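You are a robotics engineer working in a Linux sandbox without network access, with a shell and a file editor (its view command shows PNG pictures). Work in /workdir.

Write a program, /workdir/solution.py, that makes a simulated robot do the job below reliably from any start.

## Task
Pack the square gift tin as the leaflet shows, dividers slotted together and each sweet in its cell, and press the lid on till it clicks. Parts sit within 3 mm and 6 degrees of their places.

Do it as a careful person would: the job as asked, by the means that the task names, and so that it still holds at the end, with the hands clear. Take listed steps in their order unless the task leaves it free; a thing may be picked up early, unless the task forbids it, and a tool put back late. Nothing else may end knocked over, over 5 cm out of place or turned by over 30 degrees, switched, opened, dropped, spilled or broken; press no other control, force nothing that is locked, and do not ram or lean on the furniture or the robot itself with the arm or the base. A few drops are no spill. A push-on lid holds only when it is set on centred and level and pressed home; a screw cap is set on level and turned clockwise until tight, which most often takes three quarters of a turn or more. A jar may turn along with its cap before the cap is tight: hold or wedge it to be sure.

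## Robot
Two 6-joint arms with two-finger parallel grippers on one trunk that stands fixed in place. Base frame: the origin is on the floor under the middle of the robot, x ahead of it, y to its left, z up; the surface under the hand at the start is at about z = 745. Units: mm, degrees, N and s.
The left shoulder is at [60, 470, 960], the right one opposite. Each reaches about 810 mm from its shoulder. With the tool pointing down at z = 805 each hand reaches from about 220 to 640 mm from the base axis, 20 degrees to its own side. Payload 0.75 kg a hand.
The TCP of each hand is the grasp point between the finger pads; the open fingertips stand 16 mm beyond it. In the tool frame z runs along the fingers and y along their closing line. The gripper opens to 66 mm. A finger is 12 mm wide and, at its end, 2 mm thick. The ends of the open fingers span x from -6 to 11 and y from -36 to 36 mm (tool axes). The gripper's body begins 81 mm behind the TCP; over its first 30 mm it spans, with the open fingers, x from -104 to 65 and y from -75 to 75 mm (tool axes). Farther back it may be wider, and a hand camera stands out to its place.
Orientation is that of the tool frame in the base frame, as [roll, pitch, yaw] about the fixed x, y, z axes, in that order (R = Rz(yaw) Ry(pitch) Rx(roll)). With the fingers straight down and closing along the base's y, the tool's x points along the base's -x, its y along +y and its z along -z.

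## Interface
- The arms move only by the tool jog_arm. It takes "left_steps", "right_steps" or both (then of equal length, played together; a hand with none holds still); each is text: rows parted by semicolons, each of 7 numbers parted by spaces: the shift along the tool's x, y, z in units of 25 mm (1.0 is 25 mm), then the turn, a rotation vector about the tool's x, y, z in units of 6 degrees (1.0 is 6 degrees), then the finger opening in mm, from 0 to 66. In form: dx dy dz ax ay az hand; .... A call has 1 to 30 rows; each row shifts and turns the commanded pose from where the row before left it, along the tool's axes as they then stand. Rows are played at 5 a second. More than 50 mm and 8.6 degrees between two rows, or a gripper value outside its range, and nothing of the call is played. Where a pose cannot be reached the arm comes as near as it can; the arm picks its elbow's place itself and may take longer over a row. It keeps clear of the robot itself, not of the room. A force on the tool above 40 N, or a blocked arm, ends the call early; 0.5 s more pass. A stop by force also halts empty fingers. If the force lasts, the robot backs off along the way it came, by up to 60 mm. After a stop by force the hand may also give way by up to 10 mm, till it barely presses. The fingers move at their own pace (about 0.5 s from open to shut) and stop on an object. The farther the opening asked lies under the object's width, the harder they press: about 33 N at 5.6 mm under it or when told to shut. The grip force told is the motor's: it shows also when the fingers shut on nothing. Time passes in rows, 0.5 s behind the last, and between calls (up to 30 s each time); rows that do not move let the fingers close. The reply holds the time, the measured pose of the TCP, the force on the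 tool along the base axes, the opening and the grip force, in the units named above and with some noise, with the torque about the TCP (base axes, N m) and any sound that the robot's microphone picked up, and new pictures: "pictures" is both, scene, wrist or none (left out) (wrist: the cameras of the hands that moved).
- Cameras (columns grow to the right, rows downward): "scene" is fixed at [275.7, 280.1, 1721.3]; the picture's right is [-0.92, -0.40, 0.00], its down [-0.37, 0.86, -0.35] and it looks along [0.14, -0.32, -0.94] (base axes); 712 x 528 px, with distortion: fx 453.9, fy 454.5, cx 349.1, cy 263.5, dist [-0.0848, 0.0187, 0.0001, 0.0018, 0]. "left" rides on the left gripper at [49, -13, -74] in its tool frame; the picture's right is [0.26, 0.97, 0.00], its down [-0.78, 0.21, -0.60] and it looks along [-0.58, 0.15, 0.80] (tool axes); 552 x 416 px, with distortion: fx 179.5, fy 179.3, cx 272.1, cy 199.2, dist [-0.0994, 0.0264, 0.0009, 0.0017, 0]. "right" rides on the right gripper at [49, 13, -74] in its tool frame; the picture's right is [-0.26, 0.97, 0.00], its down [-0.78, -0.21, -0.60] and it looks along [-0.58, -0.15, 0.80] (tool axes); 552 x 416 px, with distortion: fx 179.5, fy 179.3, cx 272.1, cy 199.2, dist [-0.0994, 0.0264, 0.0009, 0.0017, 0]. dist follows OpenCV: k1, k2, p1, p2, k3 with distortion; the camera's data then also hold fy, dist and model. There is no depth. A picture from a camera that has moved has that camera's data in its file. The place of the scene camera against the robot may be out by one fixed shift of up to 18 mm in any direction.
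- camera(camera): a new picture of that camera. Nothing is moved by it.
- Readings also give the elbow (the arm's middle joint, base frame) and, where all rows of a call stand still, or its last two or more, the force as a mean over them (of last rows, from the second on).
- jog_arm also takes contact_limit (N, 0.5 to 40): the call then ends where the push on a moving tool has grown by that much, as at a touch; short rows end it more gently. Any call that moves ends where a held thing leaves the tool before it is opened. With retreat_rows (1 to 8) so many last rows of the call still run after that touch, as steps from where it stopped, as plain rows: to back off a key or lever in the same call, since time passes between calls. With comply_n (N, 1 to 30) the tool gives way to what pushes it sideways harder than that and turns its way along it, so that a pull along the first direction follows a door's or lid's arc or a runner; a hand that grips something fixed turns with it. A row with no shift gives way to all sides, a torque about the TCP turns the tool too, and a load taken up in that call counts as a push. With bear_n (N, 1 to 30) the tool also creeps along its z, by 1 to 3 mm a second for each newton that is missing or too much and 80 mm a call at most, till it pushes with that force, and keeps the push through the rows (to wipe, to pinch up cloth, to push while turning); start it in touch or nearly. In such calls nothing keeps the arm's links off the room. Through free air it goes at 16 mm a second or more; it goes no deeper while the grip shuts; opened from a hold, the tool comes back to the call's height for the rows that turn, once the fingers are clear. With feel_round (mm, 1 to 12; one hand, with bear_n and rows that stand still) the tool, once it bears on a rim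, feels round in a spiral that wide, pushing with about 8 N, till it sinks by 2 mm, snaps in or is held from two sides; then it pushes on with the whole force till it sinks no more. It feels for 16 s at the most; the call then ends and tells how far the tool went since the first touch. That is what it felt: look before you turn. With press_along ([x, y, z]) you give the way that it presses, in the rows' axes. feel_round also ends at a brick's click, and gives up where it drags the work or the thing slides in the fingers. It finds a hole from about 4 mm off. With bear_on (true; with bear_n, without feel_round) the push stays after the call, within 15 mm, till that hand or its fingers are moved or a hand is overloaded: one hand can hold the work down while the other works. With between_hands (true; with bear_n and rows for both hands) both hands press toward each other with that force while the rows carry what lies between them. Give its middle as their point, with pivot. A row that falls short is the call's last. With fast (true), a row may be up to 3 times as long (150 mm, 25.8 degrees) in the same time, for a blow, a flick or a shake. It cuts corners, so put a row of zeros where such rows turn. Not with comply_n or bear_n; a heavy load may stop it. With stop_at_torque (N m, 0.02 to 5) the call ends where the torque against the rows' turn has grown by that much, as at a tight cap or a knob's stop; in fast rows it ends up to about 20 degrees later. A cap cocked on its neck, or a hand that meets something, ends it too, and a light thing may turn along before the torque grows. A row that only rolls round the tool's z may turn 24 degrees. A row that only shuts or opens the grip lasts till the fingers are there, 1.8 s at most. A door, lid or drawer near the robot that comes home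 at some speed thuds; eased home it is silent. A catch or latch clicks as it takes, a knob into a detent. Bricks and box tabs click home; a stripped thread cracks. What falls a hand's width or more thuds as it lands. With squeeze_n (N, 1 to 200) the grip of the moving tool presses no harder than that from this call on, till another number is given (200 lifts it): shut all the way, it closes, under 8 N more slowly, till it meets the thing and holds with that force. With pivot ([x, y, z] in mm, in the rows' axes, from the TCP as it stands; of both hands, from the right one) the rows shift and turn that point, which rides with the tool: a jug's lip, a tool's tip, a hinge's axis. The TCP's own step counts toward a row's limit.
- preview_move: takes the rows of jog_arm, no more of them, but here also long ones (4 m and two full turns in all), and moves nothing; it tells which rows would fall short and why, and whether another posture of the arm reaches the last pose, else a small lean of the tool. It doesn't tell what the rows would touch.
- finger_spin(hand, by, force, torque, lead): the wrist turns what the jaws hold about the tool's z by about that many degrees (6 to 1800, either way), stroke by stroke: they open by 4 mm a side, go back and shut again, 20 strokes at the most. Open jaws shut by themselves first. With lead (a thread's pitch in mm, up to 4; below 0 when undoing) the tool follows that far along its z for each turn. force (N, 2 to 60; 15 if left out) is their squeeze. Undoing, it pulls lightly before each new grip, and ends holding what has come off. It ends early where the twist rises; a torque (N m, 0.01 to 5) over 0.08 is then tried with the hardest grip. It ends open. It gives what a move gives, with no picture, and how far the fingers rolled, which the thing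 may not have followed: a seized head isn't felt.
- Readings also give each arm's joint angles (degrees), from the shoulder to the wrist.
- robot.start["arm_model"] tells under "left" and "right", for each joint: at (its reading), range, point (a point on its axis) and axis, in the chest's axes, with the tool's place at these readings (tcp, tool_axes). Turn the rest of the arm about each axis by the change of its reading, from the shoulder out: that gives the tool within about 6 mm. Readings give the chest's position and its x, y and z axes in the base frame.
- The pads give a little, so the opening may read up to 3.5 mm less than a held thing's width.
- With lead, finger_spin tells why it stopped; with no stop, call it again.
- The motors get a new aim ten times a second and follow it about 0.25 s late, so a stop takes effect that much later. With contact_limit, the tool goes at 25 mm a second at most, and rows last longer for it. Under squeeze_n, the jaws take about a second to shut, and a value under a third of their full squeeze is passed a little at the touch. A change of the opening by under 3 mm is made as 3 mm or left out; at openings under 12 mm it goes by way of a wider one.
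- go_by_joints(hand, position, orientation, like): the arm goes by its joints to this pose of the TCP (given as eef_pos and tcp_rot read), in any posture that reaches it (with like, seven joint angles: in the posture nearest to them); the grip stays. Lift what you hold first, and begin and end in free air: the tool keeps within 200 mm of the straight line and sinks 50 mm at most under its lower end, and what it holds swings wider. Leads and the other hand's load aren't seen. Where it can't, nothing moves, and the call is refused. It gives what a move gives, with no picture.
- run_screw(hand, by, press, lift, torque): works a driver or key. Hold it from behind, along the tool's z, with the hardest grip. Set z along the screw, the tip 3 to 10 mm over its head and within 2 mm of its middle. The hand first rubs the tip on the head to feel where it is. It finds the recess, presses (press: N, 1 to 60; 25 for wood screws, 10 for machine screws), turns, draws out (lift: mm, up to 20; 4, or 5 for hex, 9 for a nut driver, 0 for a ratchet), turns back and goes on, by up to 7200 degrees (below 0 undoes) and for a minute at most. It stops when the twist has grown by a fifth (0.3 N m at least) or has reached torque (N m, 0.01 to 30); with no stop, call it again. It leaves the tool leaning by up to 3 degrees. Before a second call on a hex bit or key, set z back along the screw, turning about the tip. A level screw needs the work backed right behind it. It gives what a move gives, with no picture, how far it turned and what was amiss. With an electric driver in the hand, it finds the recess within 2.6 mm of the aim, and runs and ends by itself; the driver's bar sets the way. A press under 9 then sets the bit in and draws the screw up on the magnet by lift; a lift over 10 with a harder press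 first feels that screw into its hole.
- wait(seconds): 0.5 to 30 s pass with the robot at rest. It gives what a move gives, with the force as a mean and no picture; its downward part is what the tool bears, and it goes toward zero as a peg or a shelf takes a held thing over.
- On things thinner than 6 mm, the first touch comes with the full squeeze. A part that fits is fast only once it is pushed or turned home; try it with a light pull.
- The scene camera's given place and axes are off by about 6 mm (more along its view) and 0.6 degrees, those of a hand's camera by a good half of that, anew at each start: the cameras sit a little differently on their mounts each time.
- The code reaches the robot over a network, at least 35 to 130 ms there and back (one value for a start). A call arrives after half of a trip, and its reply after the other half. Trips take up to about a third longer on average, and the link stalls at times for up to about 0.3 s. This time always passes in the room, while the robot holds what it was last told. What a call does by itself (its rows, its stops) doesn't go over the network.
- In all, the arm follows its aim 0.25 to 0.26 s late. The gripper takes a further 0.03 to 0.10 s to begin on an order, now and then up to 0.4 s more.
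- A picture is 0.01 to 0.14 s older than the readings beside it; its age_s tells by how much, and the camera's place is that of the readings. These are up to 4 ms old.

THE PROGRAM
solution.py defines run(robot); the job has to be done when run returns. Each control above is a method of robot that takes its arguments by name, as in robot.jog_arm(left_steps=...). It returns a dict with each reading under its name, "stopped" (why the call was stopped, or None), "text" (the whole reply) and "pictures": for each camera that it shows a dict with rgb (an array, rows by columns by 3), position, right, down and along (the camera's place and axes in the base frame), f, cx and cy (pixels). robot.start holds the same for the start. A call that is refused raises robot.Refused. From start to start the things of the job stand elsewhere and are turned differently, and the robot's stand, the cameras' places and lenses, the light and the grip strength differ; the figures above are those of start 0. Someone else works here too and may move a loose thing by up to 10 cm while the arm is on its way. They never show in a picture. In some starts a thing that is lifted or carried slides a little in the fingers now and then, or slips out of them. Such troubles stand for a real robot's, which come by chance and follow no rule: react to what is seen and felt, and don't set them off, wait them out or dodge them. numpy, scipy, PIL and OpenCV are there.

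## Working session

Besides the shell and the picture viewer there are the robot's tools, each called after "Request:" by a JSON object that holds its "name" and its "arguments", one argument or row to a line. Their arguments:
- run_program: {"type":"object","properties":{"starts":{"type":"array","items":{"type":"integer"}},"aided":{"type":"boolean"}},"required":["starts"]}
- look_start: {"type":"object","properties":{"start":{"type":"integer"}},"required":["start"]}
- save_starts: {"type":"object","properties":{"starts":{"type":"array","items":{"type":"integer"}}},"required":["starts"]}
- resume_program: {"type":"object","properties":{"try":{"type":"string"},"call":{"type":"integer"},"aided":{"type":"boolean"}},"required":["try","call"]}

Start 0 reads:
time: 0.0
left_eef_pos: [339.3, 98.1, 1032.0]
left_tcp_rot: [179.2, -0.5, 179.7]
left_wrist_force: [-0.2, 0.4, 0.6]
left_wrist_torque: [0.04, -0.02, 0.01]
left_finger_gap: 66.0
left_grip_force: 0.0
left_joint angles: [53.1, 22.3, 0.0, 64.6, -0.1, 94.2, 52.8]
left_elbow: [160.9, 334.9, 1215.1]
right_eef_pos: [367.8, -195.9, 1023.6]
right_tcp_rot: [-179.5, -0.7, -179.8]
right_wrist_force: [0.5, 0.3, 0.3]
right_wrist_torque: [-0.02, 0.03, 0.0]
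right_finger_gap: 66.0
right_grip_force: 0.0
right_joint angles: [41.6, 11.0, 0.0, 82.7, 0.1, 87.1, 41.4]
right_elbow: [147.1, -392.9, 1243.0]
chest position: [0.2, 0.1, 960.0]
chest axes: [[1.0, 0.0, 0.0], [0.0, 1.0, 0.0], [0.0, 0.0, 1.0]]
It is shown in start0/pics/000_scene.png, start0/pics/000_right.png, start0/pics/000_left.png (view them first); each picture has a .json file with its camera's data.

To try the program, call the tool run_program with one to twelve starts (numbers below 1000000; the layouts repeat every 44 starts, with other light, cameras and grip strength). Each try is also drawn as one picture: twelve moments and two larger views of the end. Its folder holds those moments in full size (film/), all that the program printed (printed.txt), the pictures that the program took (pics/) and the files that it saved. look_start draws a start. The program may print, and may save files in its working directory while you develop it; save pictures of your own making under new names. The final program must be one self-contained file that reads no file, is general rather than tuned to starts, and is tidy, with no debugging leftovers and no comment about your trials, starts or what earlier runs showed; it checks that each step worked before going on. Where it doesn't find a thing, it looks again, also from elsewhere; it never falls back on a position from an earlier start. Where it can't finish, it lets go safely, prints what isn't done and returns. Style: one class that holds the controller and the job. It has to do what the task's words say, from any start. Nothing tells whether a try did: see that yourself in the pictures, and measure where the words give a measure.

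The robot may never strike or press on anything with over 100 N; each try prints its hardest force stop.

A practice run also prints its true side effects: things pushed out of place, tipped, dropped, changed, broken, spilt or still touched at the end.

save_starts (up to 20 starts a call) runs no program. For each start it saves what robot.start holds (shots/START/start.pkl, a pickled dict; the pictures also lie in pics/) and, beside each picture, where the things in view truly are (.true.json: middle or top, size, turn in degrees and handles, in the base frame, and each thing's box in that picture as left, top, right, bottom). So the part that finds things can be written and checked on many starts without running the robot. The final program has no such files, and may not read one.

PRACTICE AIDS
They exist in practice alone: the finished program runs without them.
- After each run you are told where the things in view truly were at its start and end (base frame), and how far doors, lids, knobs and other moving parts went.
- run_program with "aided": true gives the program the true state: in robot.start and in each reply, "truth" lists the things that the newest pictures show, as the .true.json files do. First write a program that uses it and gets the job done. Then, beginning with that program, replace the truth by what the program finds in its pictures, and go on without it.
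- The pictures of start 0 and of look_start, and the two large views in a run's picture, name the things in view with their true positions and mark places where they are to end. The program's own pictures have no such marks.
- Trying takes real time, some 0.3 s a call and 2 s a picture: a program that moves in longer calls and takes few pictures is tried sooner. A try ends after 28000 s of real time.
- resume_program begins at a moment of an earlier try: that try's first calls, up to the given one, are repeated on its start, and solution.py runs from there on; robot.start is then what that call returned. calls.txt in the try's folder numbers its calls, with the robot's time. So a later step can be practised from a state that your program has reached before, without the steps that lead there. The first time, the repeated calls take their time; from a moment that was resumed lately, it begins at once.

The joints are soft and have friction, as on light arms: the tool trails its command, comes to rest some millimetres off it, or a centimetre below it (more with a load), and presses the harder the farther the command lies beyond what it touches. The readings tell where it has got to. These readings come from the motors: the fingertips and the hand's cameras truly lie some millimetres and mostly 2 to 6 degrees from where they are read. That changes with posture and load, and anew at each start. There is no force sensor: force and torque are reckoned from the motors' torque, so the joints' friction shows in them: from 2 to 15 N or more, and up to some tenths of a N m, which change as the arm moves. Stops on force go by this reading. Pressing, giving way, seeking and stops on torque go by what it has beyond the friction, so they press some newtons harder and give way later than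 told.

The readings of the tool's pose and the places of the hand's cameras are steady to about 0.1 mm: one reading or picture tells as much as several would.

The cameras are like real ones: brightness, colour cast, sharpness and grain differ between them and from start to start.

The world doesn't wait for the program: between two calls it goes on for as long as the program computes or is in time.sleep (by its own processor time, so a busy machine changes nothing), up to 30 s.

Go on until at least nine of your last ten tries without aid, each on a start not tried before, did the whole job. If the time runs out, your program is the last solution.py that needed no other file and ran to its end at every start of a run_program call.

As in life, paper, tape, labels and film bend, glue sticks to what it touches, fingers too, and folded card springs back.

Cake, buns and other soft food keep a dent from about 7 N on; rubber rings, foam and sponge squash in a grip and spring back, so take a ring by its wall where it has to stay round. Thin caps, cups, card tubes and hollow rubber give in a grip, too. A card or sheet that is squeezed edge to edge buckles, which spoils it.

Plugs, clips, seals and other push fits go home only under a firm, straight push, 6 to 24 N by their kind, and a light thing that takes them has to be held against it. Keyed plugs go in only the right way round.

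```bash
cd /workdir && ls -laR . | head -50 && cat start0/pics/*.json; nproc; free -g; python3 -c "import cv2, numpy, scipy; print(cv2.__version__, numpy.__version__, scipy.__version__)"; pip list 2>/dev/null | head -100
```

```text
.:
total 16
drwxr-xr-x  4 agent agent 4096 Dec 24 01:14 .
drwxr-xr-x 22 root  root  4096 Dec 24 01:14 ..
drwxr-xr-x  2 agent agent 4096 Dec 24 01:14 pics
drwxr-xr-x  3 agent agent 4096 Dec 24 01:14 start0

./pics:
total 8
drwxr-xr-x 2 agent agent 4096 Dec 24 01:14 .
drwxr-xr-x 4 agent agent 4096 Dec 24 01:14 ..

./start0:
total 12
drwxr-xr-x 3 agent agent 4096 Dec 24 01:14 .
drwxr-xr-x 4 agent agent 4096 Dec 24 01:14 ..
drwxr-xr-x 2 agent agent 4096 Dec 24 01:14 pics

./start0/pics:
total 1284
drwxr-xr-x 2 agent agent   4096 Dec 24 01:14 .
drwxr-xr-x 3 agent agent   4096 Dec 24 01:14 ..
-rw-r--r-- 1 agent agent    273 Jan  1  1970 000_left.json
-rw-r--r-- 1 agent agent 374263 Jan  1  1970 000_left.png
-rw-r--r-- 1 agent agent    274 Jan  1  1970 000_right.json
-rw-r--r-- 1 agent agent 348323 Jan  1  1970 000_right.png
-rw-r--r-- 1 agent agent    272 Jan  1  1970 000_scene.json
-rw-r--r-- 1 agent agent 563631 Jan  1  1970 000_scene.png
{"position": [290.5, 83.6, 1104.8], "right": [-0.2509, 0.9679, 0.0156], "down": [0.7811, 0.1929, 0.5938], "along": [0.5718, 0.1612, -0.8045], "f": 179.5, "cx": 272.1, "cy": 199.2, "fy": 179.3, "dist": [-0.0994, 0.0264, 0.0009, 0.0017, 0], "model": "radial", "age_s": 0.038}{"position": [319.7, -183.6, 1098.3], "right": [0.2532, 0.9673, -0.0108], "down": [0.7827, -0.1982, 0.59], "along": [0.5687, -0.1578, -0.8073], "f": 179.5, "cx": 272.1, "cy": 199.2, "fy": 179.3, "dist": [-0.0994, 0.0264, 0.0009, 0.0017, 0], "model": "radial", "age_s": 0.03}{"position": [275.7, 280.1, 1721.3], "right": [-0.9171, -0.3986, 0.0],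 "down": [-0.374, 0.8606, -0.3457], "along": [0.1378, -0.317, -0.9384], "f": 453.9, "cx": 349.1, "cy": 263.5, "fy": 454.5, "dist": [-0.0848, 0.0187, 0.0001, 0.0018, 0], "model": "radial", "age_s": 0.03}2
               total        used        free      shared  buff/cache   available
Mem:               3           0           3           0           0           3
Swap:              0           0           0
4.12.0 2.3.5 1.16.1
```

View /workdir/start0/pics/000_scene.png

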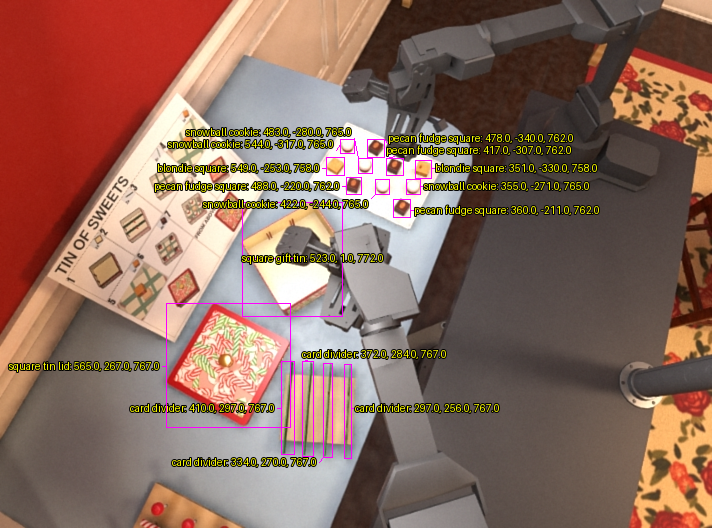

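View /workdir/start0/pics/000_right.png

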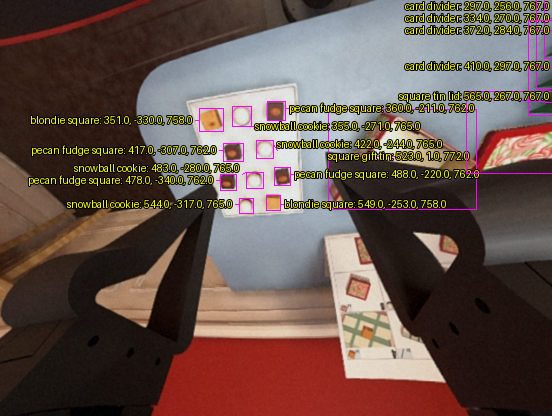

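View /workdir/start0/pics/000_left.png

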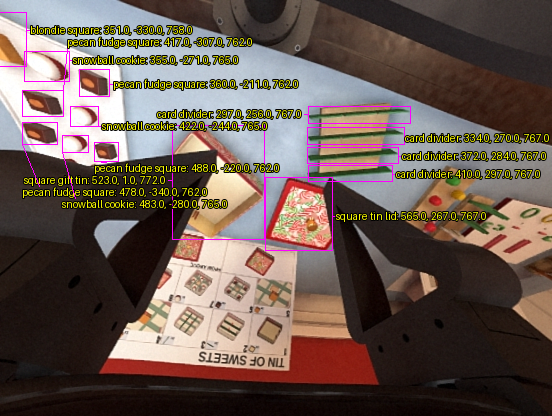

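Request:
{"name": "save_starts", "arguments": {
  "starts": [0,1,2,3,4,5,6,7,8,9,10,11,12,13,14,15,16,17,18,19]
}}

```text
shots/0: start.pkl, pics/000_scene.true.json, pics/000_right.true.json, pics/000_left.true.json
shots/1: start.pkl, 
shots/2: start.pkl, pics/000_scene.true.json, pics/000_right.true.json, pics/000_left.true.json
shots/3: start.pkl, pics/000_scene.true.json, pics/000_right.true.json, pics/000_left.true.json
shots/4: start.pkl, pics/000_scene.true.json, pics/000_right.true.json, pics/000_left.true.json
shots/5: start.pkl, pics/000_scene.true.json, pics/000_right.true.json, pics/000_left.true.json
shots/6: start.pkl, 
shots/7: start.pkl, pics/000_scene.true.json, pics/000_right.true.json, pics/000_left.true.json
shots/8: start.pkl, pics/000_scene.true.json, pics/000_right.true.json, pics/000_left.true.json
shots/9: start.pkl, pics/000_scene.true.json, pics/000_right.true.json, pics/000_left.true.json
shots/10: start.pkl, pics/000_scene.true.json, pics/000_right.true.json, pics/000_left.true.json
shots/11: start.pkl, 
shots/12: start.pkl, pics/000_scene.true.json, pics/000_right.true.json, pics/000_left.true.json
shots/13: start.pkl, pics/000_scene.true.json, pics/000_right.true.json, pics/000_left.true.json
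shots/14: start.pkl, pics/000_scene.true.json, pics/000_right.true.json, pics/000_left.true.json
shots/15: start.pkl, 
shots/16: start.pkl, pics/000_scene.true.json, pics/000_right.true.json, pics/000_left.true.json
shots/17: start.pkl, pics/000_scene.true.json, pics/000_right.true.json, pics/000_left.true.json
shots/18: start.pkl, 
shots/19: start.pkl, 
```

Request:
{"name": "look_start", "arguments": {
  "start": 1
}}

```text
time: 0.0
left_eef_pos: [284.2, 49.1, 1060.0]
left_tcp_rot: [179.1, -0.5, 179.8]
left_wrist_force: [-0.5, -0.3, 0.9]
left_wrist_torque: [-0.01, -0.01, 0.0]
left_finger_gap: 66.0
left_grip_force: 0.1
left_joint angles: [62.0, 26.2, 0.0, 52.8, 0.0, 102.0, 61.7]
left_elbow: [146.9, 306.0, 1203.0]
right_eef_pos: [405.9, -234.9, 988.8]
right_tcp_rot: [-179.4, -0.7, -179.8]
right_wrist_force: [0.5, 0.2, 0.5]
right_wrist_torque: [0.0, 0.03, -0.01]
right_finger_gap: 66.0
right_grip_force: 0.1
right_joint angles: [34.2, 13.1, 0.0, 86.6, -0.1, 81.3, 34.0]
right_elbow: [164.0, -399.0, 1239.0]
chest position: [0.0, -0.0, 960.1]
chest axes: [[1.0, 0.0, 0.0], [0.0, 1.0, 0.0], [0.0, 0.0, 1.0]]
pictures: runs/002_start1/pics/000_scene.png, runs/002_start1/pics/000_right.png, runs/002_start1/pics/000_left.png
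```

```bash
cd /workdir && ls shots/0 shots/0/pics shots/1/pics; cat shots/0/pics/000_scene.true.json; python3 -c "
import pickle
d=pickle.load(open('shots/0/start.pkl','rb'))
for k,v in d.items():
    if k=='pictures':
        for c,p in v.items(): print(c,{a:(b if a!='rgb' else b.shape) for a,b in p.items()})
    else: print(k,v)
"
```

```text
shots/0:
pics
start.pkl

shots/0/pics:
000_left.json
000_left.png
000_left.true.json
000_right.json
000_right.png
000_right.true.json
000_scene.json
000_scene.png
000_scene.true.json

shots/1/pics:
000_left.json
000_left.png
000_right.json
000_right.png
000_scene.json
000_scene.png
{"time_s": 0.0, "things": [{"name": "square gift tin", "centre": [523.0, 1.0, 772.0], "size": [186.0, 186.0, 54.0], "yaw": -34.0, "tilt": 0, "foot_top_z": [745.0, 799.0], "box": [242, 202, 342, 316]}, {"name": "card divider", "centre": [297.0, 256.0, 767.0], "size": [179.0, 2.0, 28.0], "yaw": -70.0, "tilt": 0, "foot_top_z": [753.0, 781.0], "box": [344, 364, 351, 458]}, {"name": "card divider", "centre": [334.0, 270.0, 767.0], "size": [179.0, 2.0, 28.0], "yaw": -70.0, "tilt": 0, "foot_top_z": [753.0, 781.0], "box": [323, 363, 332, 457]}, {"name": "card divider", "centre": [372.0, 284.0, 767.0], "size": [179.0, 2.0, 28.0], "yaw": -70.0, "tilt": 180, "foot_top_z": [753.0, 781.0], "box": [302, 361, 313, 456]}, {"name": "card divider", "centre": [410.0, 297.0, 767.0], "size": [179.0, 2.0, 28.0], "yaw": -70.0, "tilt": 180, "foot_top_z": [753.0, 781.0], "box": [281, 361, 294, 454]}, {"name": "pecan fudge square", "centre": [360.0, -211.0, 762.0], "size": [29.0, 29.0, 26.0], "yaw": -101.0, "tilt": 0, "foot_top_z": [749.0, 775.0], "box": [393, 199, 410, 217]}, {"name": "pecan fudge square", "centre": [417.0, -307.0, 762.0], "size": [29.0, 29.0, 26.0], "yaw":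 -94.0, "tilt": 0, "foot_top_z": [749.0, 775.0], "box": [386, 158, 403, 175]}, {"name": "pecan fudge square", "centre": [488.0, -220.0, 762.0], "size": [29.0, 29.0, 26.0], "yaw": -87.0, "tilt": 0, "foot_top_z": [749.0, 775.0], "box": [346, 177, 361, 194]}, {"name": "pecan fudge square", "centre": [478.0, -340.0, 762.0], "size": [29.0, 29.0, 26.0], "yaw": -101.0, "tilt": 0, "foot_top_z": [749.0, 775.0], "box": [367, 139, 384, 157]}, {"name": "snowball cookie", "centre": [355.0, -271.0, 765.0], "size": [34.0, 34.0, 32.0], "yaw": -94.0, "tilt": 0, "foot_top_z": [749.0, 781.0], "box": [406, 179, 420, 194]}, {"name": "snowball cookie", "centre": [422.0, -244.0, 765.0], "size": [34.0, 34.0, 32.0], "yaw": -87.0, "tilt": 0, "foot_top_z": [749.0, 781.0], "box": [375, 179, 389, 194]}, {"name": "snowball cookie", "centre": [483.0, -280.0, 765.0], "size": [34.0, 34.0, 32.0], "yaw": -101.0, "tilt": 0, "foot_top_z": [749.0, 781.0], "box": [358, 158, 372, 173]}, {"name": "snowball cookie", "centre": [544.0, -317.0, 765.0], "size": [34.0, 34.0, 32.0], "yaw": -94.0, "tilt": 0, "foot_top_z": [749.0, 781.0], "box": [340, 139, 354, 153]}, {"name": "blondie square", "centre": [351.0, -330.0, 758.0], "size": [32.0, 32.0, 18.0], "yaw": -87.0, "tilt": 0, "foot_top_z": [749.0, 767.0], "box": [415, 160, 431, 178]}, {"name": "blondie square", "centre": [549.0, -253.0, 758.0], "size": [32.0, 32.0, 18.0], "yaw": -101.0, "tilt": 0, "foot_top_z": [749.0, 767.0], "box": [326, 157, 344, 175]}, {"name": "square tin lid", "centre": [565.0, 267.0, 767.0], "size": [193.0, 193.0, 44.0], "yaw": -93.0, "tilt": 0, "foot_top_z": [745.0, 789.0], "box": [166, 303, 290, 427]}]}stopped None
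text time: 0.0
left_eef_pos: [339.3, 98.1, 1032.0]
left_tcp_rot: [179.2, -0.5, 179.7]
left_wrist_force: [-0.2, 0.4, 0.6]
left_wrist_torque: [0.04, -0.02, 0.01]
left_finger_gap: 66.0
left_grip_force: 0.0
left_joint angles: [53.1, 22.3, 0.0, 64.6, -0.1, 94.2, 52.8]
left_elbow: [160.9, 334.9, 1215.1]
right_eef_pos: [367.8, -195.9, 1023.6]
right_tcp_rot: [-179.5, -0.7, -179.8]
right_wrist_force: [0.5, 0.3, 0.3]
right_wrist_torque: [-0.02, 0.03, 0.0]
right_finger_gap: 66.0
right_grip_force: 0.0
right_joint angles: [41.6, 11.0, 0.0, 82.7, 0.1, 87.1, 41.4]
right_elbow: [147.1, -392.9, 1243.0]
chest position: [0.2, 0.1, 960.0]
chest axes: [[1.0, 0.0, 0.0], [0.0, 1.0, 0.0], [0.0, 0.0, 1.0]]
time 0.0
left_eef_pos [339.3, 98.1, 1032.0]
left_tcp_rot [179.2, -0.5, 179.7]
left_wrist_force [-0.2, 0.4, 0.6]
left_wrist_torque [0.04, -0.02, 0.01]
left_finger_gap 66.0
left_grip_force 0.0
left_joint angles [53.1, 22.3, 0.0, 64.6, -0.1, 94.2, 52.8]
left_elbow [160.9, 334.9, 1215.1]
right_eef_pos [367.8, -195.9, 1023.6]
right_tcp_rot [-179.5, -0.7, -179.8]
right_wrist_force [0.5, 0.3, 0.3]
right_wrist_torque [-0.02, 0.03, 0.0]
right_finger_gap 66.0
right_grip_force 0.0
right_joint angles [41.6, 11.0, 0.0, 82.7, 0.1, 87.1, 41.4]
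right_elbow [147.1, -392.9, 1243.0]
chest position [0.2, 0.1, 960.0]
chest axes [[1.0, 0.0, 0.0], [0.0, 1.0, 0.0], [0.0, 0.0, 1.0]]
scene {'position': array([ 275.7,  280.1, 1721.3]), 'right': array([-0.9171, -0.3986,  0.    ]), 'down': array([-0.374 ,  0.8606, -0.3457]), 'along': array([ 0.1378, -0.317 , -0.9384]), 'f': 453.9, 'cx': 349.1, 'cy': 263.5, 'fy': 454.5, 'dist': array([-0.0848,  0.0187,  0.0001,  0.0018,  0.    ]), 'model': 'radial', 'age_s': 0.03, 'rgb': (528, 712, 3)}
right {'position': array([ 319.7, -183.6, 1098.3]), 'right': array([ 0.2532,  0.9673, -0.0108]), 'down': array([ 0.7827, -0.1982,  0.59  ]), 'along': array([ 0.5687, -0.1578, -0.8073]), 'f': 179.5, 'cx': 272.1, 'cy': 199.2, 'fy': 179.3, 'dist': array([-0.0994,  0.0264,  0.0009,  0.0017,  0.    ]), 'model': 'radial', 'age_s': 0.03, 'rgb': (416, 552, 3)}
left {'position': array([ 290.5,   83.6, 1104.8]), 'right': array([-0.2509,  0.9679,  0.0156]), 'down': array([0.7811, 0.1929, 0.5938]), 'along': array([ 0.5718,  0.1612, -0.8045]), 'f': 179.5, 'cx': 272.1, 'cy': 199.2, 'fy': 179.3, 'dist': array([-0.0994,  0.0264,  0.0009,  0.0017,  0.    ]), 'model': 'radial', 'age_s': 0.038, 'rgb': (416, 552, 3)}
arm_model {'left': {'at': [53.13, 22.27, 0.0, 64.55, -0.06, 94.16, 52.83], 'range': [[-175.0, 175.0], [-104.0, 70.0], [0.0, 0.0], [2.0, 178.0], [-175.0, 175.0], [-105.0, 126.0], [-175.0, 175.0]], 'point': [[60.0, 470.0, -48.0], [60.0, 470.0, 0.0], [60.0, 470.0, 0.0], [161.3, 335.0, 255.1], [281.1, 175.2, 266.2], [341.0, 95.3, 271.7], [340.0, 96.8, 167.0]], 'axis': [[0.0, 0.0, -1.0], [0.8, 0.5999, 0.0], [0.0, 0.0, 0.0], [0.8, 0.5999, 0.0], [-0.599, 0.7988, -0.0555], [0.8, 0.6, 0.0011], [0.0094, -0.0143, 0.9999]], 'slides': [False, False, False, False, False, False, False], 'tcp': [339.2, 98.2, 72.0],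 'tool_axes': [[-1.0, 0.0044, 0.0086], [0.0045, 0.9999, 0.0142], [-0.0086, 0.0143, -0.9999]]}, 'right': {'at': [41.64, 11.04, 0.0, 82.73, 0.12, 87.08, 41.38], 'range': [[-175.0, 175.0], [-104.0, 70.0], [0.0, 0.0], [2.0, 178.0], [-175.0, 175.0], [-105.0, 126.0], [-175.0, 175.0]], 'point': [[60.0, -470.0, -48.0], [60.0, -470.0, 0.0], [60.0, -470.0, 0.0], [146.6, -393.0, 283.0], [295.8, -260.4, 269.9], [370.3, -194.1, 263.3], [369.0, -195.0, 158.6]], 'axis': [[0.0, 0.0, 1.0], [-0.6644, 0.7474, 0.0], [0.0, 0.0, 0.0], [-0.6644, 0.7474, 0.0], [0.7457, 0.663, -0.0657], [-0.6643, 0.7474, 0.002], [-0.0124, -0.0084, -0.9999]], 'slides': [False, False, False, False, False, False, False], 'tcp': [367.9, -195.8, 63.6], 'tool_axes': [[-0.9999, -0.0035, 0.0117], [-0.0036, 1.0, -0.0083], [-0.0116, -0.0083, -0.9999]]}}
```

View /workdir/runs/002_start1/pics/000_scene.png

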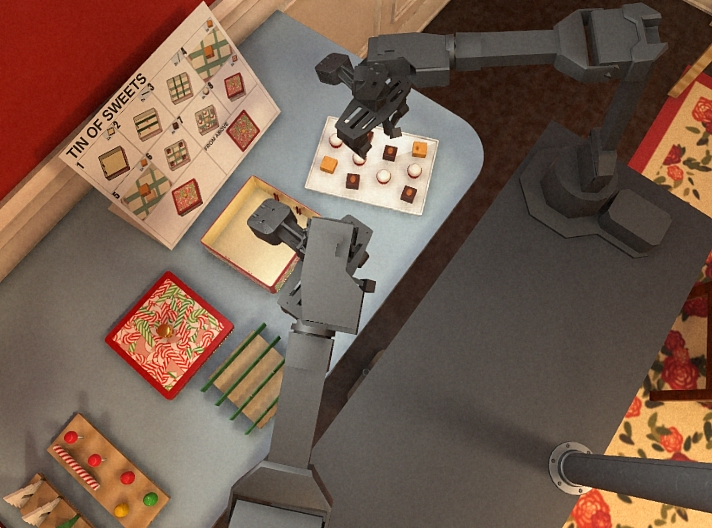

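Request:
{"name": "save_starts", "arguments": {
  "starts": [20,21,22,23,24,25,26,27,28,29,30,31]
}}

```text
shots/20: start.pkl, 
shots/21: start.pkl, pics/000_scene.true.json, pics/000_right.true.json, pics/000_left.true.json
shots/22: start.pkl, pics/000_scene.true.json, pics/000_right.true.json, pics/000_left.true.json
shots/23: start.pkl, pics/000_scene.true.json, pics/000_right.true.json, pics/000_left.true.json
shots/24: start.pkl, pics/000_scene.true.json, pics/000_right.true.json, pics/000_left.true.json
shots/25: start.pkl, pics/000_scene.true.json, pics/000_right.true.json, pics/000_left.true.json
shots/26: start.pkl, 
shots/27: start.pkl, pics/000_scene.true.json, pics/000_right.true.json, pics/000_left.true.json
shots/28: start.pkl, pics/000_scene.true.json, pics/000_right.true.json, pics/000_left.true.json
shots/29: start.pkl, pics/000_scene.true.json, pics/000_right.true.json, pics/000_left.true.json
shots/30: start.pkl, pics/000_scene.true.json, pics/000_right.true.json, pics/000_left.true.json
shots/31: start.pkl, pics/000_scene.true.json, pics/000_right.true.json, pics/000_left.true.json
```

```bash
cd /workdir && mkdir -p v && cat > mont.py <<'E'
import pickle,cv2,numpy as np,json,os,sys
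def mont(ims,nc):
    h=max(i.shape[0] for i in ims);w=max(i.shape[1] for i in ims)
    nr=(len(ims)+nc-1)//nc
    o=np.zeros((h*nr,w*nc,3),np.uint8)
    for k,i in enumerate(ims):
        if i.ndim==2:i=np.dstack([i]*3)
        o[k//nc*h:k//nc*h+i.shape[0],k%nc*w:k%nc*w+i.shape[1]]=i
    return o
if __name__=='__main__':
  for j in range(3):
    ims=[]
    for s in range(j*6+2,j*6+8):
        d=pickle.load(open(f'shots/{s}/start.pkl','rb'))
        im=d['pictures']['scene']['rgb'][:,:,::-1].copy()
        cv2.putText(im,str(s),(10,30),0,1,(255,255,0),2)
        ims.append(im)
    cv2.imwrite(f'v/m{j}.png',mont(ims,3))
E
python3 mont.py; python3 - <<'E'
import json,glob,pickle
for s in range(20):
    d=pickle.load(open(f'/workdir/shots/{s}/start.pkl','rb'))
    p=d['pictures']['scene']
    print(s,p['position'],p['along'],p['f'],p['rgb'].shape,d['pictures']['left']['f'],d['pictures']['left']['rgb'].shape,d['left_eef_pos'],d['right_eef_pos'])
    try:t=json.load(open(f'/workdir/shots/{s}/pics/000_scene.true.json'))
    except: continue
    from collections import Counter
    print('   ',Counter((x['name'],tuple(x['size'])) for x in t['things']))
    for x in t['things']:
        if 'tin' in x['name'] or 'divider' in x['name']: print('   ',x['name'],x['centre'],x['yaw'],x['tilt'])
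E
```

```text
0 [ 275.7  280.1 1721.3] [ 0.1378 -0.317  -0.9384] 453.9 (528, 712, 3) 179.5 (416, 552, 3) [339.3, 98.1, 1032.0] [367.8, -195.9, 1023.6]
    Counter({('card divider', (179.0, 2.0, 28.0)): 4, ('pecan fudge square', (29.0, 29.0, 26.0)): 4, ('snowball cookie', (34.0, 34.0, 32.0)): 4, ('blondie square', (32.0, 32.0, 18.0)): 2, ('square gift tin', (186.0, 186.0, 54.0)): 1, ('square tin lid', (193.0, 193.0, 44.0)): 1})
    square gift tin [523.0, 1.0, 772.0] -34.0 0
    card divider [297.0, 256.0, 767.0] -70.0 0
    card divider [334.0, 270.0, 767.0] -70.0 0
    card divider [372.0, 284.0, 767.0] -70.0 180
    card divider [410.0, 297.0, 767.0] -70.0 180
    square tin lid [565.0, 267.0, 767.0] -93.0 0
1 [ 144.9  168.6 1745.6] [ 0.2017 -0.2708 -0.9413] 491.5 (528, 712, 3) 179.5 (416, 552, 3) [284.2, 49.1, 1060.0] [405.9, -234.9, 988.8]
2 [ 183.4  380.1 1763.7] [ 0.216  -0.2926 -0.9315] 550.4 (528, 712, 3) 179.5 (416, 552, 3) [370.1, 192.6, 1006.4] [347.3, -60.4, 1029.4]
    Counter({('card divider', (179.0, 2.0, 28.0)): 4, ('pecan fudge square', (29.0, 29.0, 26.0)): 4, ('snowball cookie', (34.0, 34.0, 32.0)): 4, ('blondie square', (32.0, 32.0, 18.0)): 2, ('square gift tin', (186.0, 186.0, 54.0)): 1, ('square tin lid', (193.0, 193.0, 44.0)): 1})
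    square gift tin [470.0, 125.0, 772.0] -92.0 0
    card divider [346.0, 359.0, 767.0] -106.0 0
    card divider [384.0, 347.0, 767.0] -106.0 0
    card divider [423.0, 336.0, 767.0] -106.0 180
    card divider [461.0, 325.0, 767.0] -106.0 180
    square tin lid [698.0, 428.0, 767.0] -160.0 0
3 [ 239.6  223.2 1792.6] [ 0.1393 -0.1843 -0.9729] 454.2 (528, 712, 3) 179.5 (416, 552, 3) [302.6, 182.9, 1070.0] [377.4, -175.6, 994.1]
    Counter({('card divider', (179.0, 2.0, 28.0)): 4, ('pecan fudge square', (29.0, 29.0, 26.0)): 4, ('snowball cookie', (34.0, 34.0, 32.0)): 4, ('blondie square', (32.0, 32.0, 18.0)): 2, ('square gift tin', (186.0, 186.0, 54.0)): 1, ('square tin lid', (193.0, 193.0, 44.0)): 1})
    square gift tin [491.0, 98.0, 772.0] 36.0 0
    card divider [335.0, 415.0, 767.0] -119.0 0
    card divider [370.0, 396.0, 767.0] -119.0 0
    card divider [405.0, 376.0, 767.0] -119.0 180
    card divider [440.0, 357.0, 767.0] -119.0 180
    square tin lid [656.0, 379.0, 767.0] 165.0 0
4 [ 341.2  129.8 1748.7] [ 0.1707 -0.1498 -0.9739] 539.7 (528, 712, 3) 179.5 (416, 552, 3) [320.6, 147.4, 1027.9] [322.7, -143.4, 1058.6]
    Counter({('card divider', (179.0, 2.0, 28.0)): 4, ('pecan fudge square', (29.0, 29.0, 26.0)): 4, ('snowball cookie', (34.0, 34.0, 32.0)): 4, ('blondie square', (32.0, 32.0, 18.0)): 2, ('square gift tin', (186.0, 186.0, 54.0)): 1, ('square tin lid', (193.0, 193.0, 44.0)): 1})
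    square gift tin [474.0, 56.0, 772.0] 1.0 0
    card divider [402.0, 268.0, 767.0] -80.0 0
    card divider [442.0, 275.0, 767.0] -80.0 0
    card divider [481.0, 282.0, 767.0] -80.0 180
    card divider [520.0, 289.0, 767.0] -80.0 180
    square tin lid [661.0, 310.0, 767.0] -93.0 0
5 [ 179.6  174.2 1738.1] [ 0.1911 -0.1758 -0.9657] 430.7 (528, 712, 3) 179.5 (416, 552, 3) [270.8, 101.1, 1064.5] [322.4, -142.4, 1017.8]
    Counter({('card divider', (179.0, 2.0, 28.0)): 4, ('pecan fudge square', (29.0, 29.0, 26.0)): 4, ('snowball cookie', (34.0, 34.0, 32.0)): 4, ('blondie square', (32.0, 32.0, 18.0)): 2, ('square gift tin', (186.0, 186.0, 54.0)): 1, ('square tin lid', (193.0, 193.0, 44.0)): 1})
    square gift tin [454.0, 76.0, 772.0] -14.0 0
    card divider [281.0, 309.0, 767.0] -84.0 0
    card divider [320.0, 314.0, 767.0] -84.0 0
    card divider [360.0, 318.0, 767.0] -84.0 180
    card divider [400.0, 323.0, 767.0] -84.0 180
    square tin lid [550.0, 316.0, 767.0] -90.0 0
6 [ 358.8 -659.7 1444.8] [ 0.1186  0.7352 -0.6674] 544.0 (528, 712, 3) 179.5 (416, 552, 3) [312.4, 165.7, 1071.4] [331.8, -118.5, 1010.0]
7 [ 251.9  234.1 1756.2] [ 0.1437 -0.2748 -0.9507] 452.1 (528, 712, 3) 179.5 (416, 552, 3) [342.2, 85.1, 1029.4] [414.6, -243.1, 1008.7]
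    Counter({('card divider', (179.0, 2.0, 28.0)): 4, ('pecan fudge square', (29.0, 29.0, 26.0)): 4, ('snowball cookie', (34.0, 34.0, 32.0)): 4, ('blondie square', (32.0, 32.0, 18.0)): 2, ('square gift tin', (186.0, 186.0, 54.0)): 1, ('square tin lid', (193.0, 193.0, 44.0)): 1})
    square gift tin [522.0, 40.0, 772.0] -80.0 0
    card divider [312.0, 281.0, 767.0] -101.0 0
    card divider [351.0, 273.0, 767.0] -101.0 0
    card divider [390.0, 266.0, 767.0] -101.0 180
    card divider [429.0, 258.0, 767.0] -101.0 180
    square tin lid [595.0, 323.0, 767.0] -80.0 0
8 [ 195.2 -641.9 1893.6] [ 0.1667  0.5211 -0.8371] 651.0 (528, 712, 3) 179.5 (416, 552, 3) [321.0, 146.6, 1063.4] [320.5, -147.7, 1058.4]
    Counter({('card divider', (179.0, 2.0, 28.0)): 4, ('pecan fudge square', (29.0, 29.0, 26.0)): 4, ('snowball cookie', (34.0, 34.0, 32.0)): 4, ('blondie square', (32.0, 32.0, 18.0)): 2, ('square gift tin', (186.0, 186.0, 54.0)): 1, ('square tin lid', (193.0, 193.0, 44.0)): 1})
    square gift tin [504.0, 65.0, 772.0] -84.0 0
    card divider [306.0, 340.0, 767.0] -101.0 0
    card divider [345.0, 333.0, 767.0] -101.0 0
    card divider [384.0, 325.0, 767.0] -101.0 180
    card divider [424.0, 318.0, 767.0] -101.0 180
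    square tin lid [645.0, 407.0, 767.0] -90.0 0
9 [ 237.7   73.1 1755. ] [ 0.1364 -0.1917 -0.9719] 407.5 (528, 712, 3) 179.5 (416, 552, 3) [286.7, 26.5, 1040.3] [337.2, -247.0, 1093.9]
    Counter({('card divider', (179.0, 2.0, 28.0)): 4, ('pecan fudge square', (29.0, 29.0, 26.0)): 4, ('snowball cookie', (34.0, 34.0, 32.0)): 4, ('blondie square', (32.0, 32.0, 18.0)): 2, ('square gift tin', (186.0, 186.0, 54.0)): 1, ('square tin lid', (193.0, 193.0, 44.0)): 1})
    square gift tin [427.0, -123.0, 772.0] -91.0 0
    card divider [287.0, 194.0, 767.0] -87.0 0
    card divider [327.0, 196.0, 767.0] -87.0 0
    card divider [367.0, 198.0, 767.0] -87.0 180
    card divider [407.0, 201.0, 767.0] -87.0 180
    square tin lid [543.0, 119.0, 767.0] -88.0 0
10 [ 228.9 -124.2 1935.3] [ 0.24    0.1121 -0.9643] 619.6 (528, 712, 3) 179.5 (416, 552, 3) [278.1, 78.4, 1054.3] [317.1, -723.9, 987.7]
    Counter({('card divider', (179.0, 2.0, 28.0)): 4, ('pecan fudge square', (29.0, 29.0, 26.0)): 4, ('snowball cookie', (34.0, 34.0, 32.0)): 4, ('blondie square', (32.0, 32.0, 18.0)): 2, ('square gift tin', (186.0, 186.0, 54.0)): 1, ('square tin lid', (193.0, 193.0, 44.0)): 1})
    square gift tin [550.0, 34.0, 772.0] -63.0 0
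    card divider [396.0, 319.0, 767.0] -93.0 0
    card divider [436.0, 317.0, 767.0] -93.0 0
    card divider [476.0, 314.0, 767.0] -93.0 180
    card divider [515.0, 312.0, 767.0] -93.0 180
    square tin lid [651.0, 330.0, 767.0] -94.0 0
11 [ 188.4  184.8 1724.1] [ 0.2257 -0.2233 -0.9483] 439.1 (528, 712, 3) 179.5 (416, 552, 3) [334.5, 113.2, 1051.4] [304.2, -178.9, 1065.6]
12 [ 224.2  297.2 2101.8] [ 0.1707 -0.166  -0.9712] 586.1 (528, 712, 3) 179.5 (416, 552, 3) [322.4, 143.8, 1058.2] [326.9, -132.8, 1035.8]
    Counter({('card divider', (179.0, 2.0, 28.0)): 4, ('pecan fudge square', (29.0, 29.0, 26.0)): 4, ('snowball cookie', (34.0, 34.0, 32.0)): 4, ('blondie square', (32.0, 32.0, 18.0)): 2, ('square gift tin', (186.0, 186.0, 54.0)): 1, ('square tin lid', (193.0, 193.0, 44.0)): 1})
    square gift tin [526.0, 68.0, 772.0] -143.0 0
    card divider [403.0, 377.0, 767.0] -88.0 0
    card divider [443.0, 379.0, 767.0] -88.0 0
    card divider [483.0, 380.0, 767.0] -88.0 180
    card divider [523.0, 382.0, 767.0] -88.0 180
    square tin lid [707.0, 372.0, 767.0] 78.0 0
13 [  72.8  788.7 1383.8] [ 0.3367 -0.6494 -0.6819] 638.8 (528, 712, 3) 179.5 (416, 552, 3) [362.5, 207.6, 1024.9] [346.5, -66.1, 1020.9]
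    Counter({('card divider', (179.0, 2.0, 28.0)): 4, ('pecan fudge square', (29.0, 29.0, 26.0)): 4, ('snowball cookie', (34.0, 34.0, 32.0)): 4, ('blondie square', (32.0, 32.0, 18.0)): 2, ('square gift tin', (186.0, 186.0, 54.0)): 1, ('square tin lid', (193.0, 193.0, 44.0)): 1})
    square gift tin [405.0, 129.0, 772.0] -32.0 0
    card divider [287.0, 413.0, 767.0] -96.0 0
    card divider [327.0, 409.0, 767.0] -96.0 0
    card divider [366.0, 405.0, 767.0] -96.0 180
    card divider [406.0, 400.0, 767.0] -96.0 180
    square tin lid [564.0, 390.0, 767.0] -83.0 0
14 [ 203.5  789.8 1417.4] [ 0.2295 -0.7427 -0.6291] 514.3 (528, 712, 3) 179.5 (416, 552, 3) [325.6, 136.1, 1041.3] [324.0, -139.2, 1025.0]
    Counter({('card divider', (179.0, 2.0, 28.0)): 4, ('pecan fudge square', (29.0, 29.0, 26.0)): 4, ('snowball cookie', (34.0, 34.0, 32.0)): 4, ('blondie square', (32.0, 32.0, 18.0)): 2, ('square gift tin', (186.0, 186.0, 54.0)): 1, ('square tin lid', (193.0, 193.0, 44.0)): 1})
    square gift tin [487.0, 45.0, 772.0] 17.0 0
    card divider [297.0, 326.0, 767.0] -109.0 0
    card divider [335.0, 313.0, 767.0] -109.0 0
    card divider [373.0, 300.0, 767.0] -109.0 180
    card divider [411.0, 287.0, 767.0] -109.0 180
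    square tin lid [592.0, 370.0, 767.0] 21.0 0
15 [ 292.2  264.2 1751.4] [ 0.1125 -0.2631 -0.9582] 483.8 (528, 712, 3) 179.5 (416, 552, 3) [324.1, 140.5, 998.1] [363.7, -204.5, 1008.1]
16 [ -229.1 -1008.2  2041.1] [ 0.3456  0.5996 -0.7218] 651.0 (528, 712, 3) 179.5 (416, 552, 3) [335.1, 109.0, 999.0] [318.4, -152.6, 1061.3]
    Counter({('card divider', (179.0, 2.0, 28.0)): 4, ('pecan fudge square', (29.0, 29.0, 26.0)): 4, ('snowball cookie', (34.0, 34.0, 32.0)): 4, ('blondie square', (32.0, 32.0, 18.0)): 2, ('square gift tin', (186.0, 186.0, 54.0)): 1, ('square tin lid', (193.0, 193.0, 44.0)): 1})
    square gift tin [422.0, -1.0, 772.0] -98.0 0
    card divider [280.0, 244.0, 767.0] -76.0 0
    card divider [319.0, 254.0, 767.0] -76.0 0
    card divider [358.0, 264.0, 767.0] -76.0 180
    card divider [396.0, 274.0, 767.0] -76.0 180
    square tin lid [597.0, 381.0, 767.0] 98.0 0
17 [  76.4  735.6 1363.4] [ 0.4005 -0.6666 -0.6287] 541.4 (528, 712, 3) 179.5 (416, 552, 3) [312.6, 164.2, 1094.2] [334.4, -112.3, 1035.8]
    Counter({('card divider', (179.0, 2.0, 28.0)): 4, ('pecan fudge square', (29.0, 29.0, 26.0)): 4, ('snowball cookie', (34.0, 34.0, 32.0)): 4, ('blondie square', (32.0, 32.0, 18.0)): 2, ('square gift tin', (186.0, 186.0, 54.0)): 1, ('square tin lid', (193.0, 193.0, 44.0)): 1})
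    square gift tin [439.0, 81.0, 772.0] 30.0 0
    card divider [302.0, 368.0, 767.0] -101.0 0
    card divider [341.0, 360.0, 767.0] -101.0 0
    card divider [380.0, 352.0, 767.0] -101.0 180
    card divider [419.0, 344.0, 767.0] -101.0 180
    square tin lid [609.0, 346.0, 767.0] -101.0 0
18 [ 235.7  191.1 1756. ] [ 0.197  -0.2422 -0.95  ] 461.4 (528, 712, 3) 179.5 (416, 552, 3) [269.3, 105.8, 1077.3] [389.9, -228.1, 1038.5]
19 [ 182.4 -359.2 1646.8] [ 0.2399  0.473  -0.8478] 528.4 (528, 712, 3) 179.5 (416, 552, 3) [396.6, 300.8, 1087.9] [283.8, -51.2, 1057.4]
```

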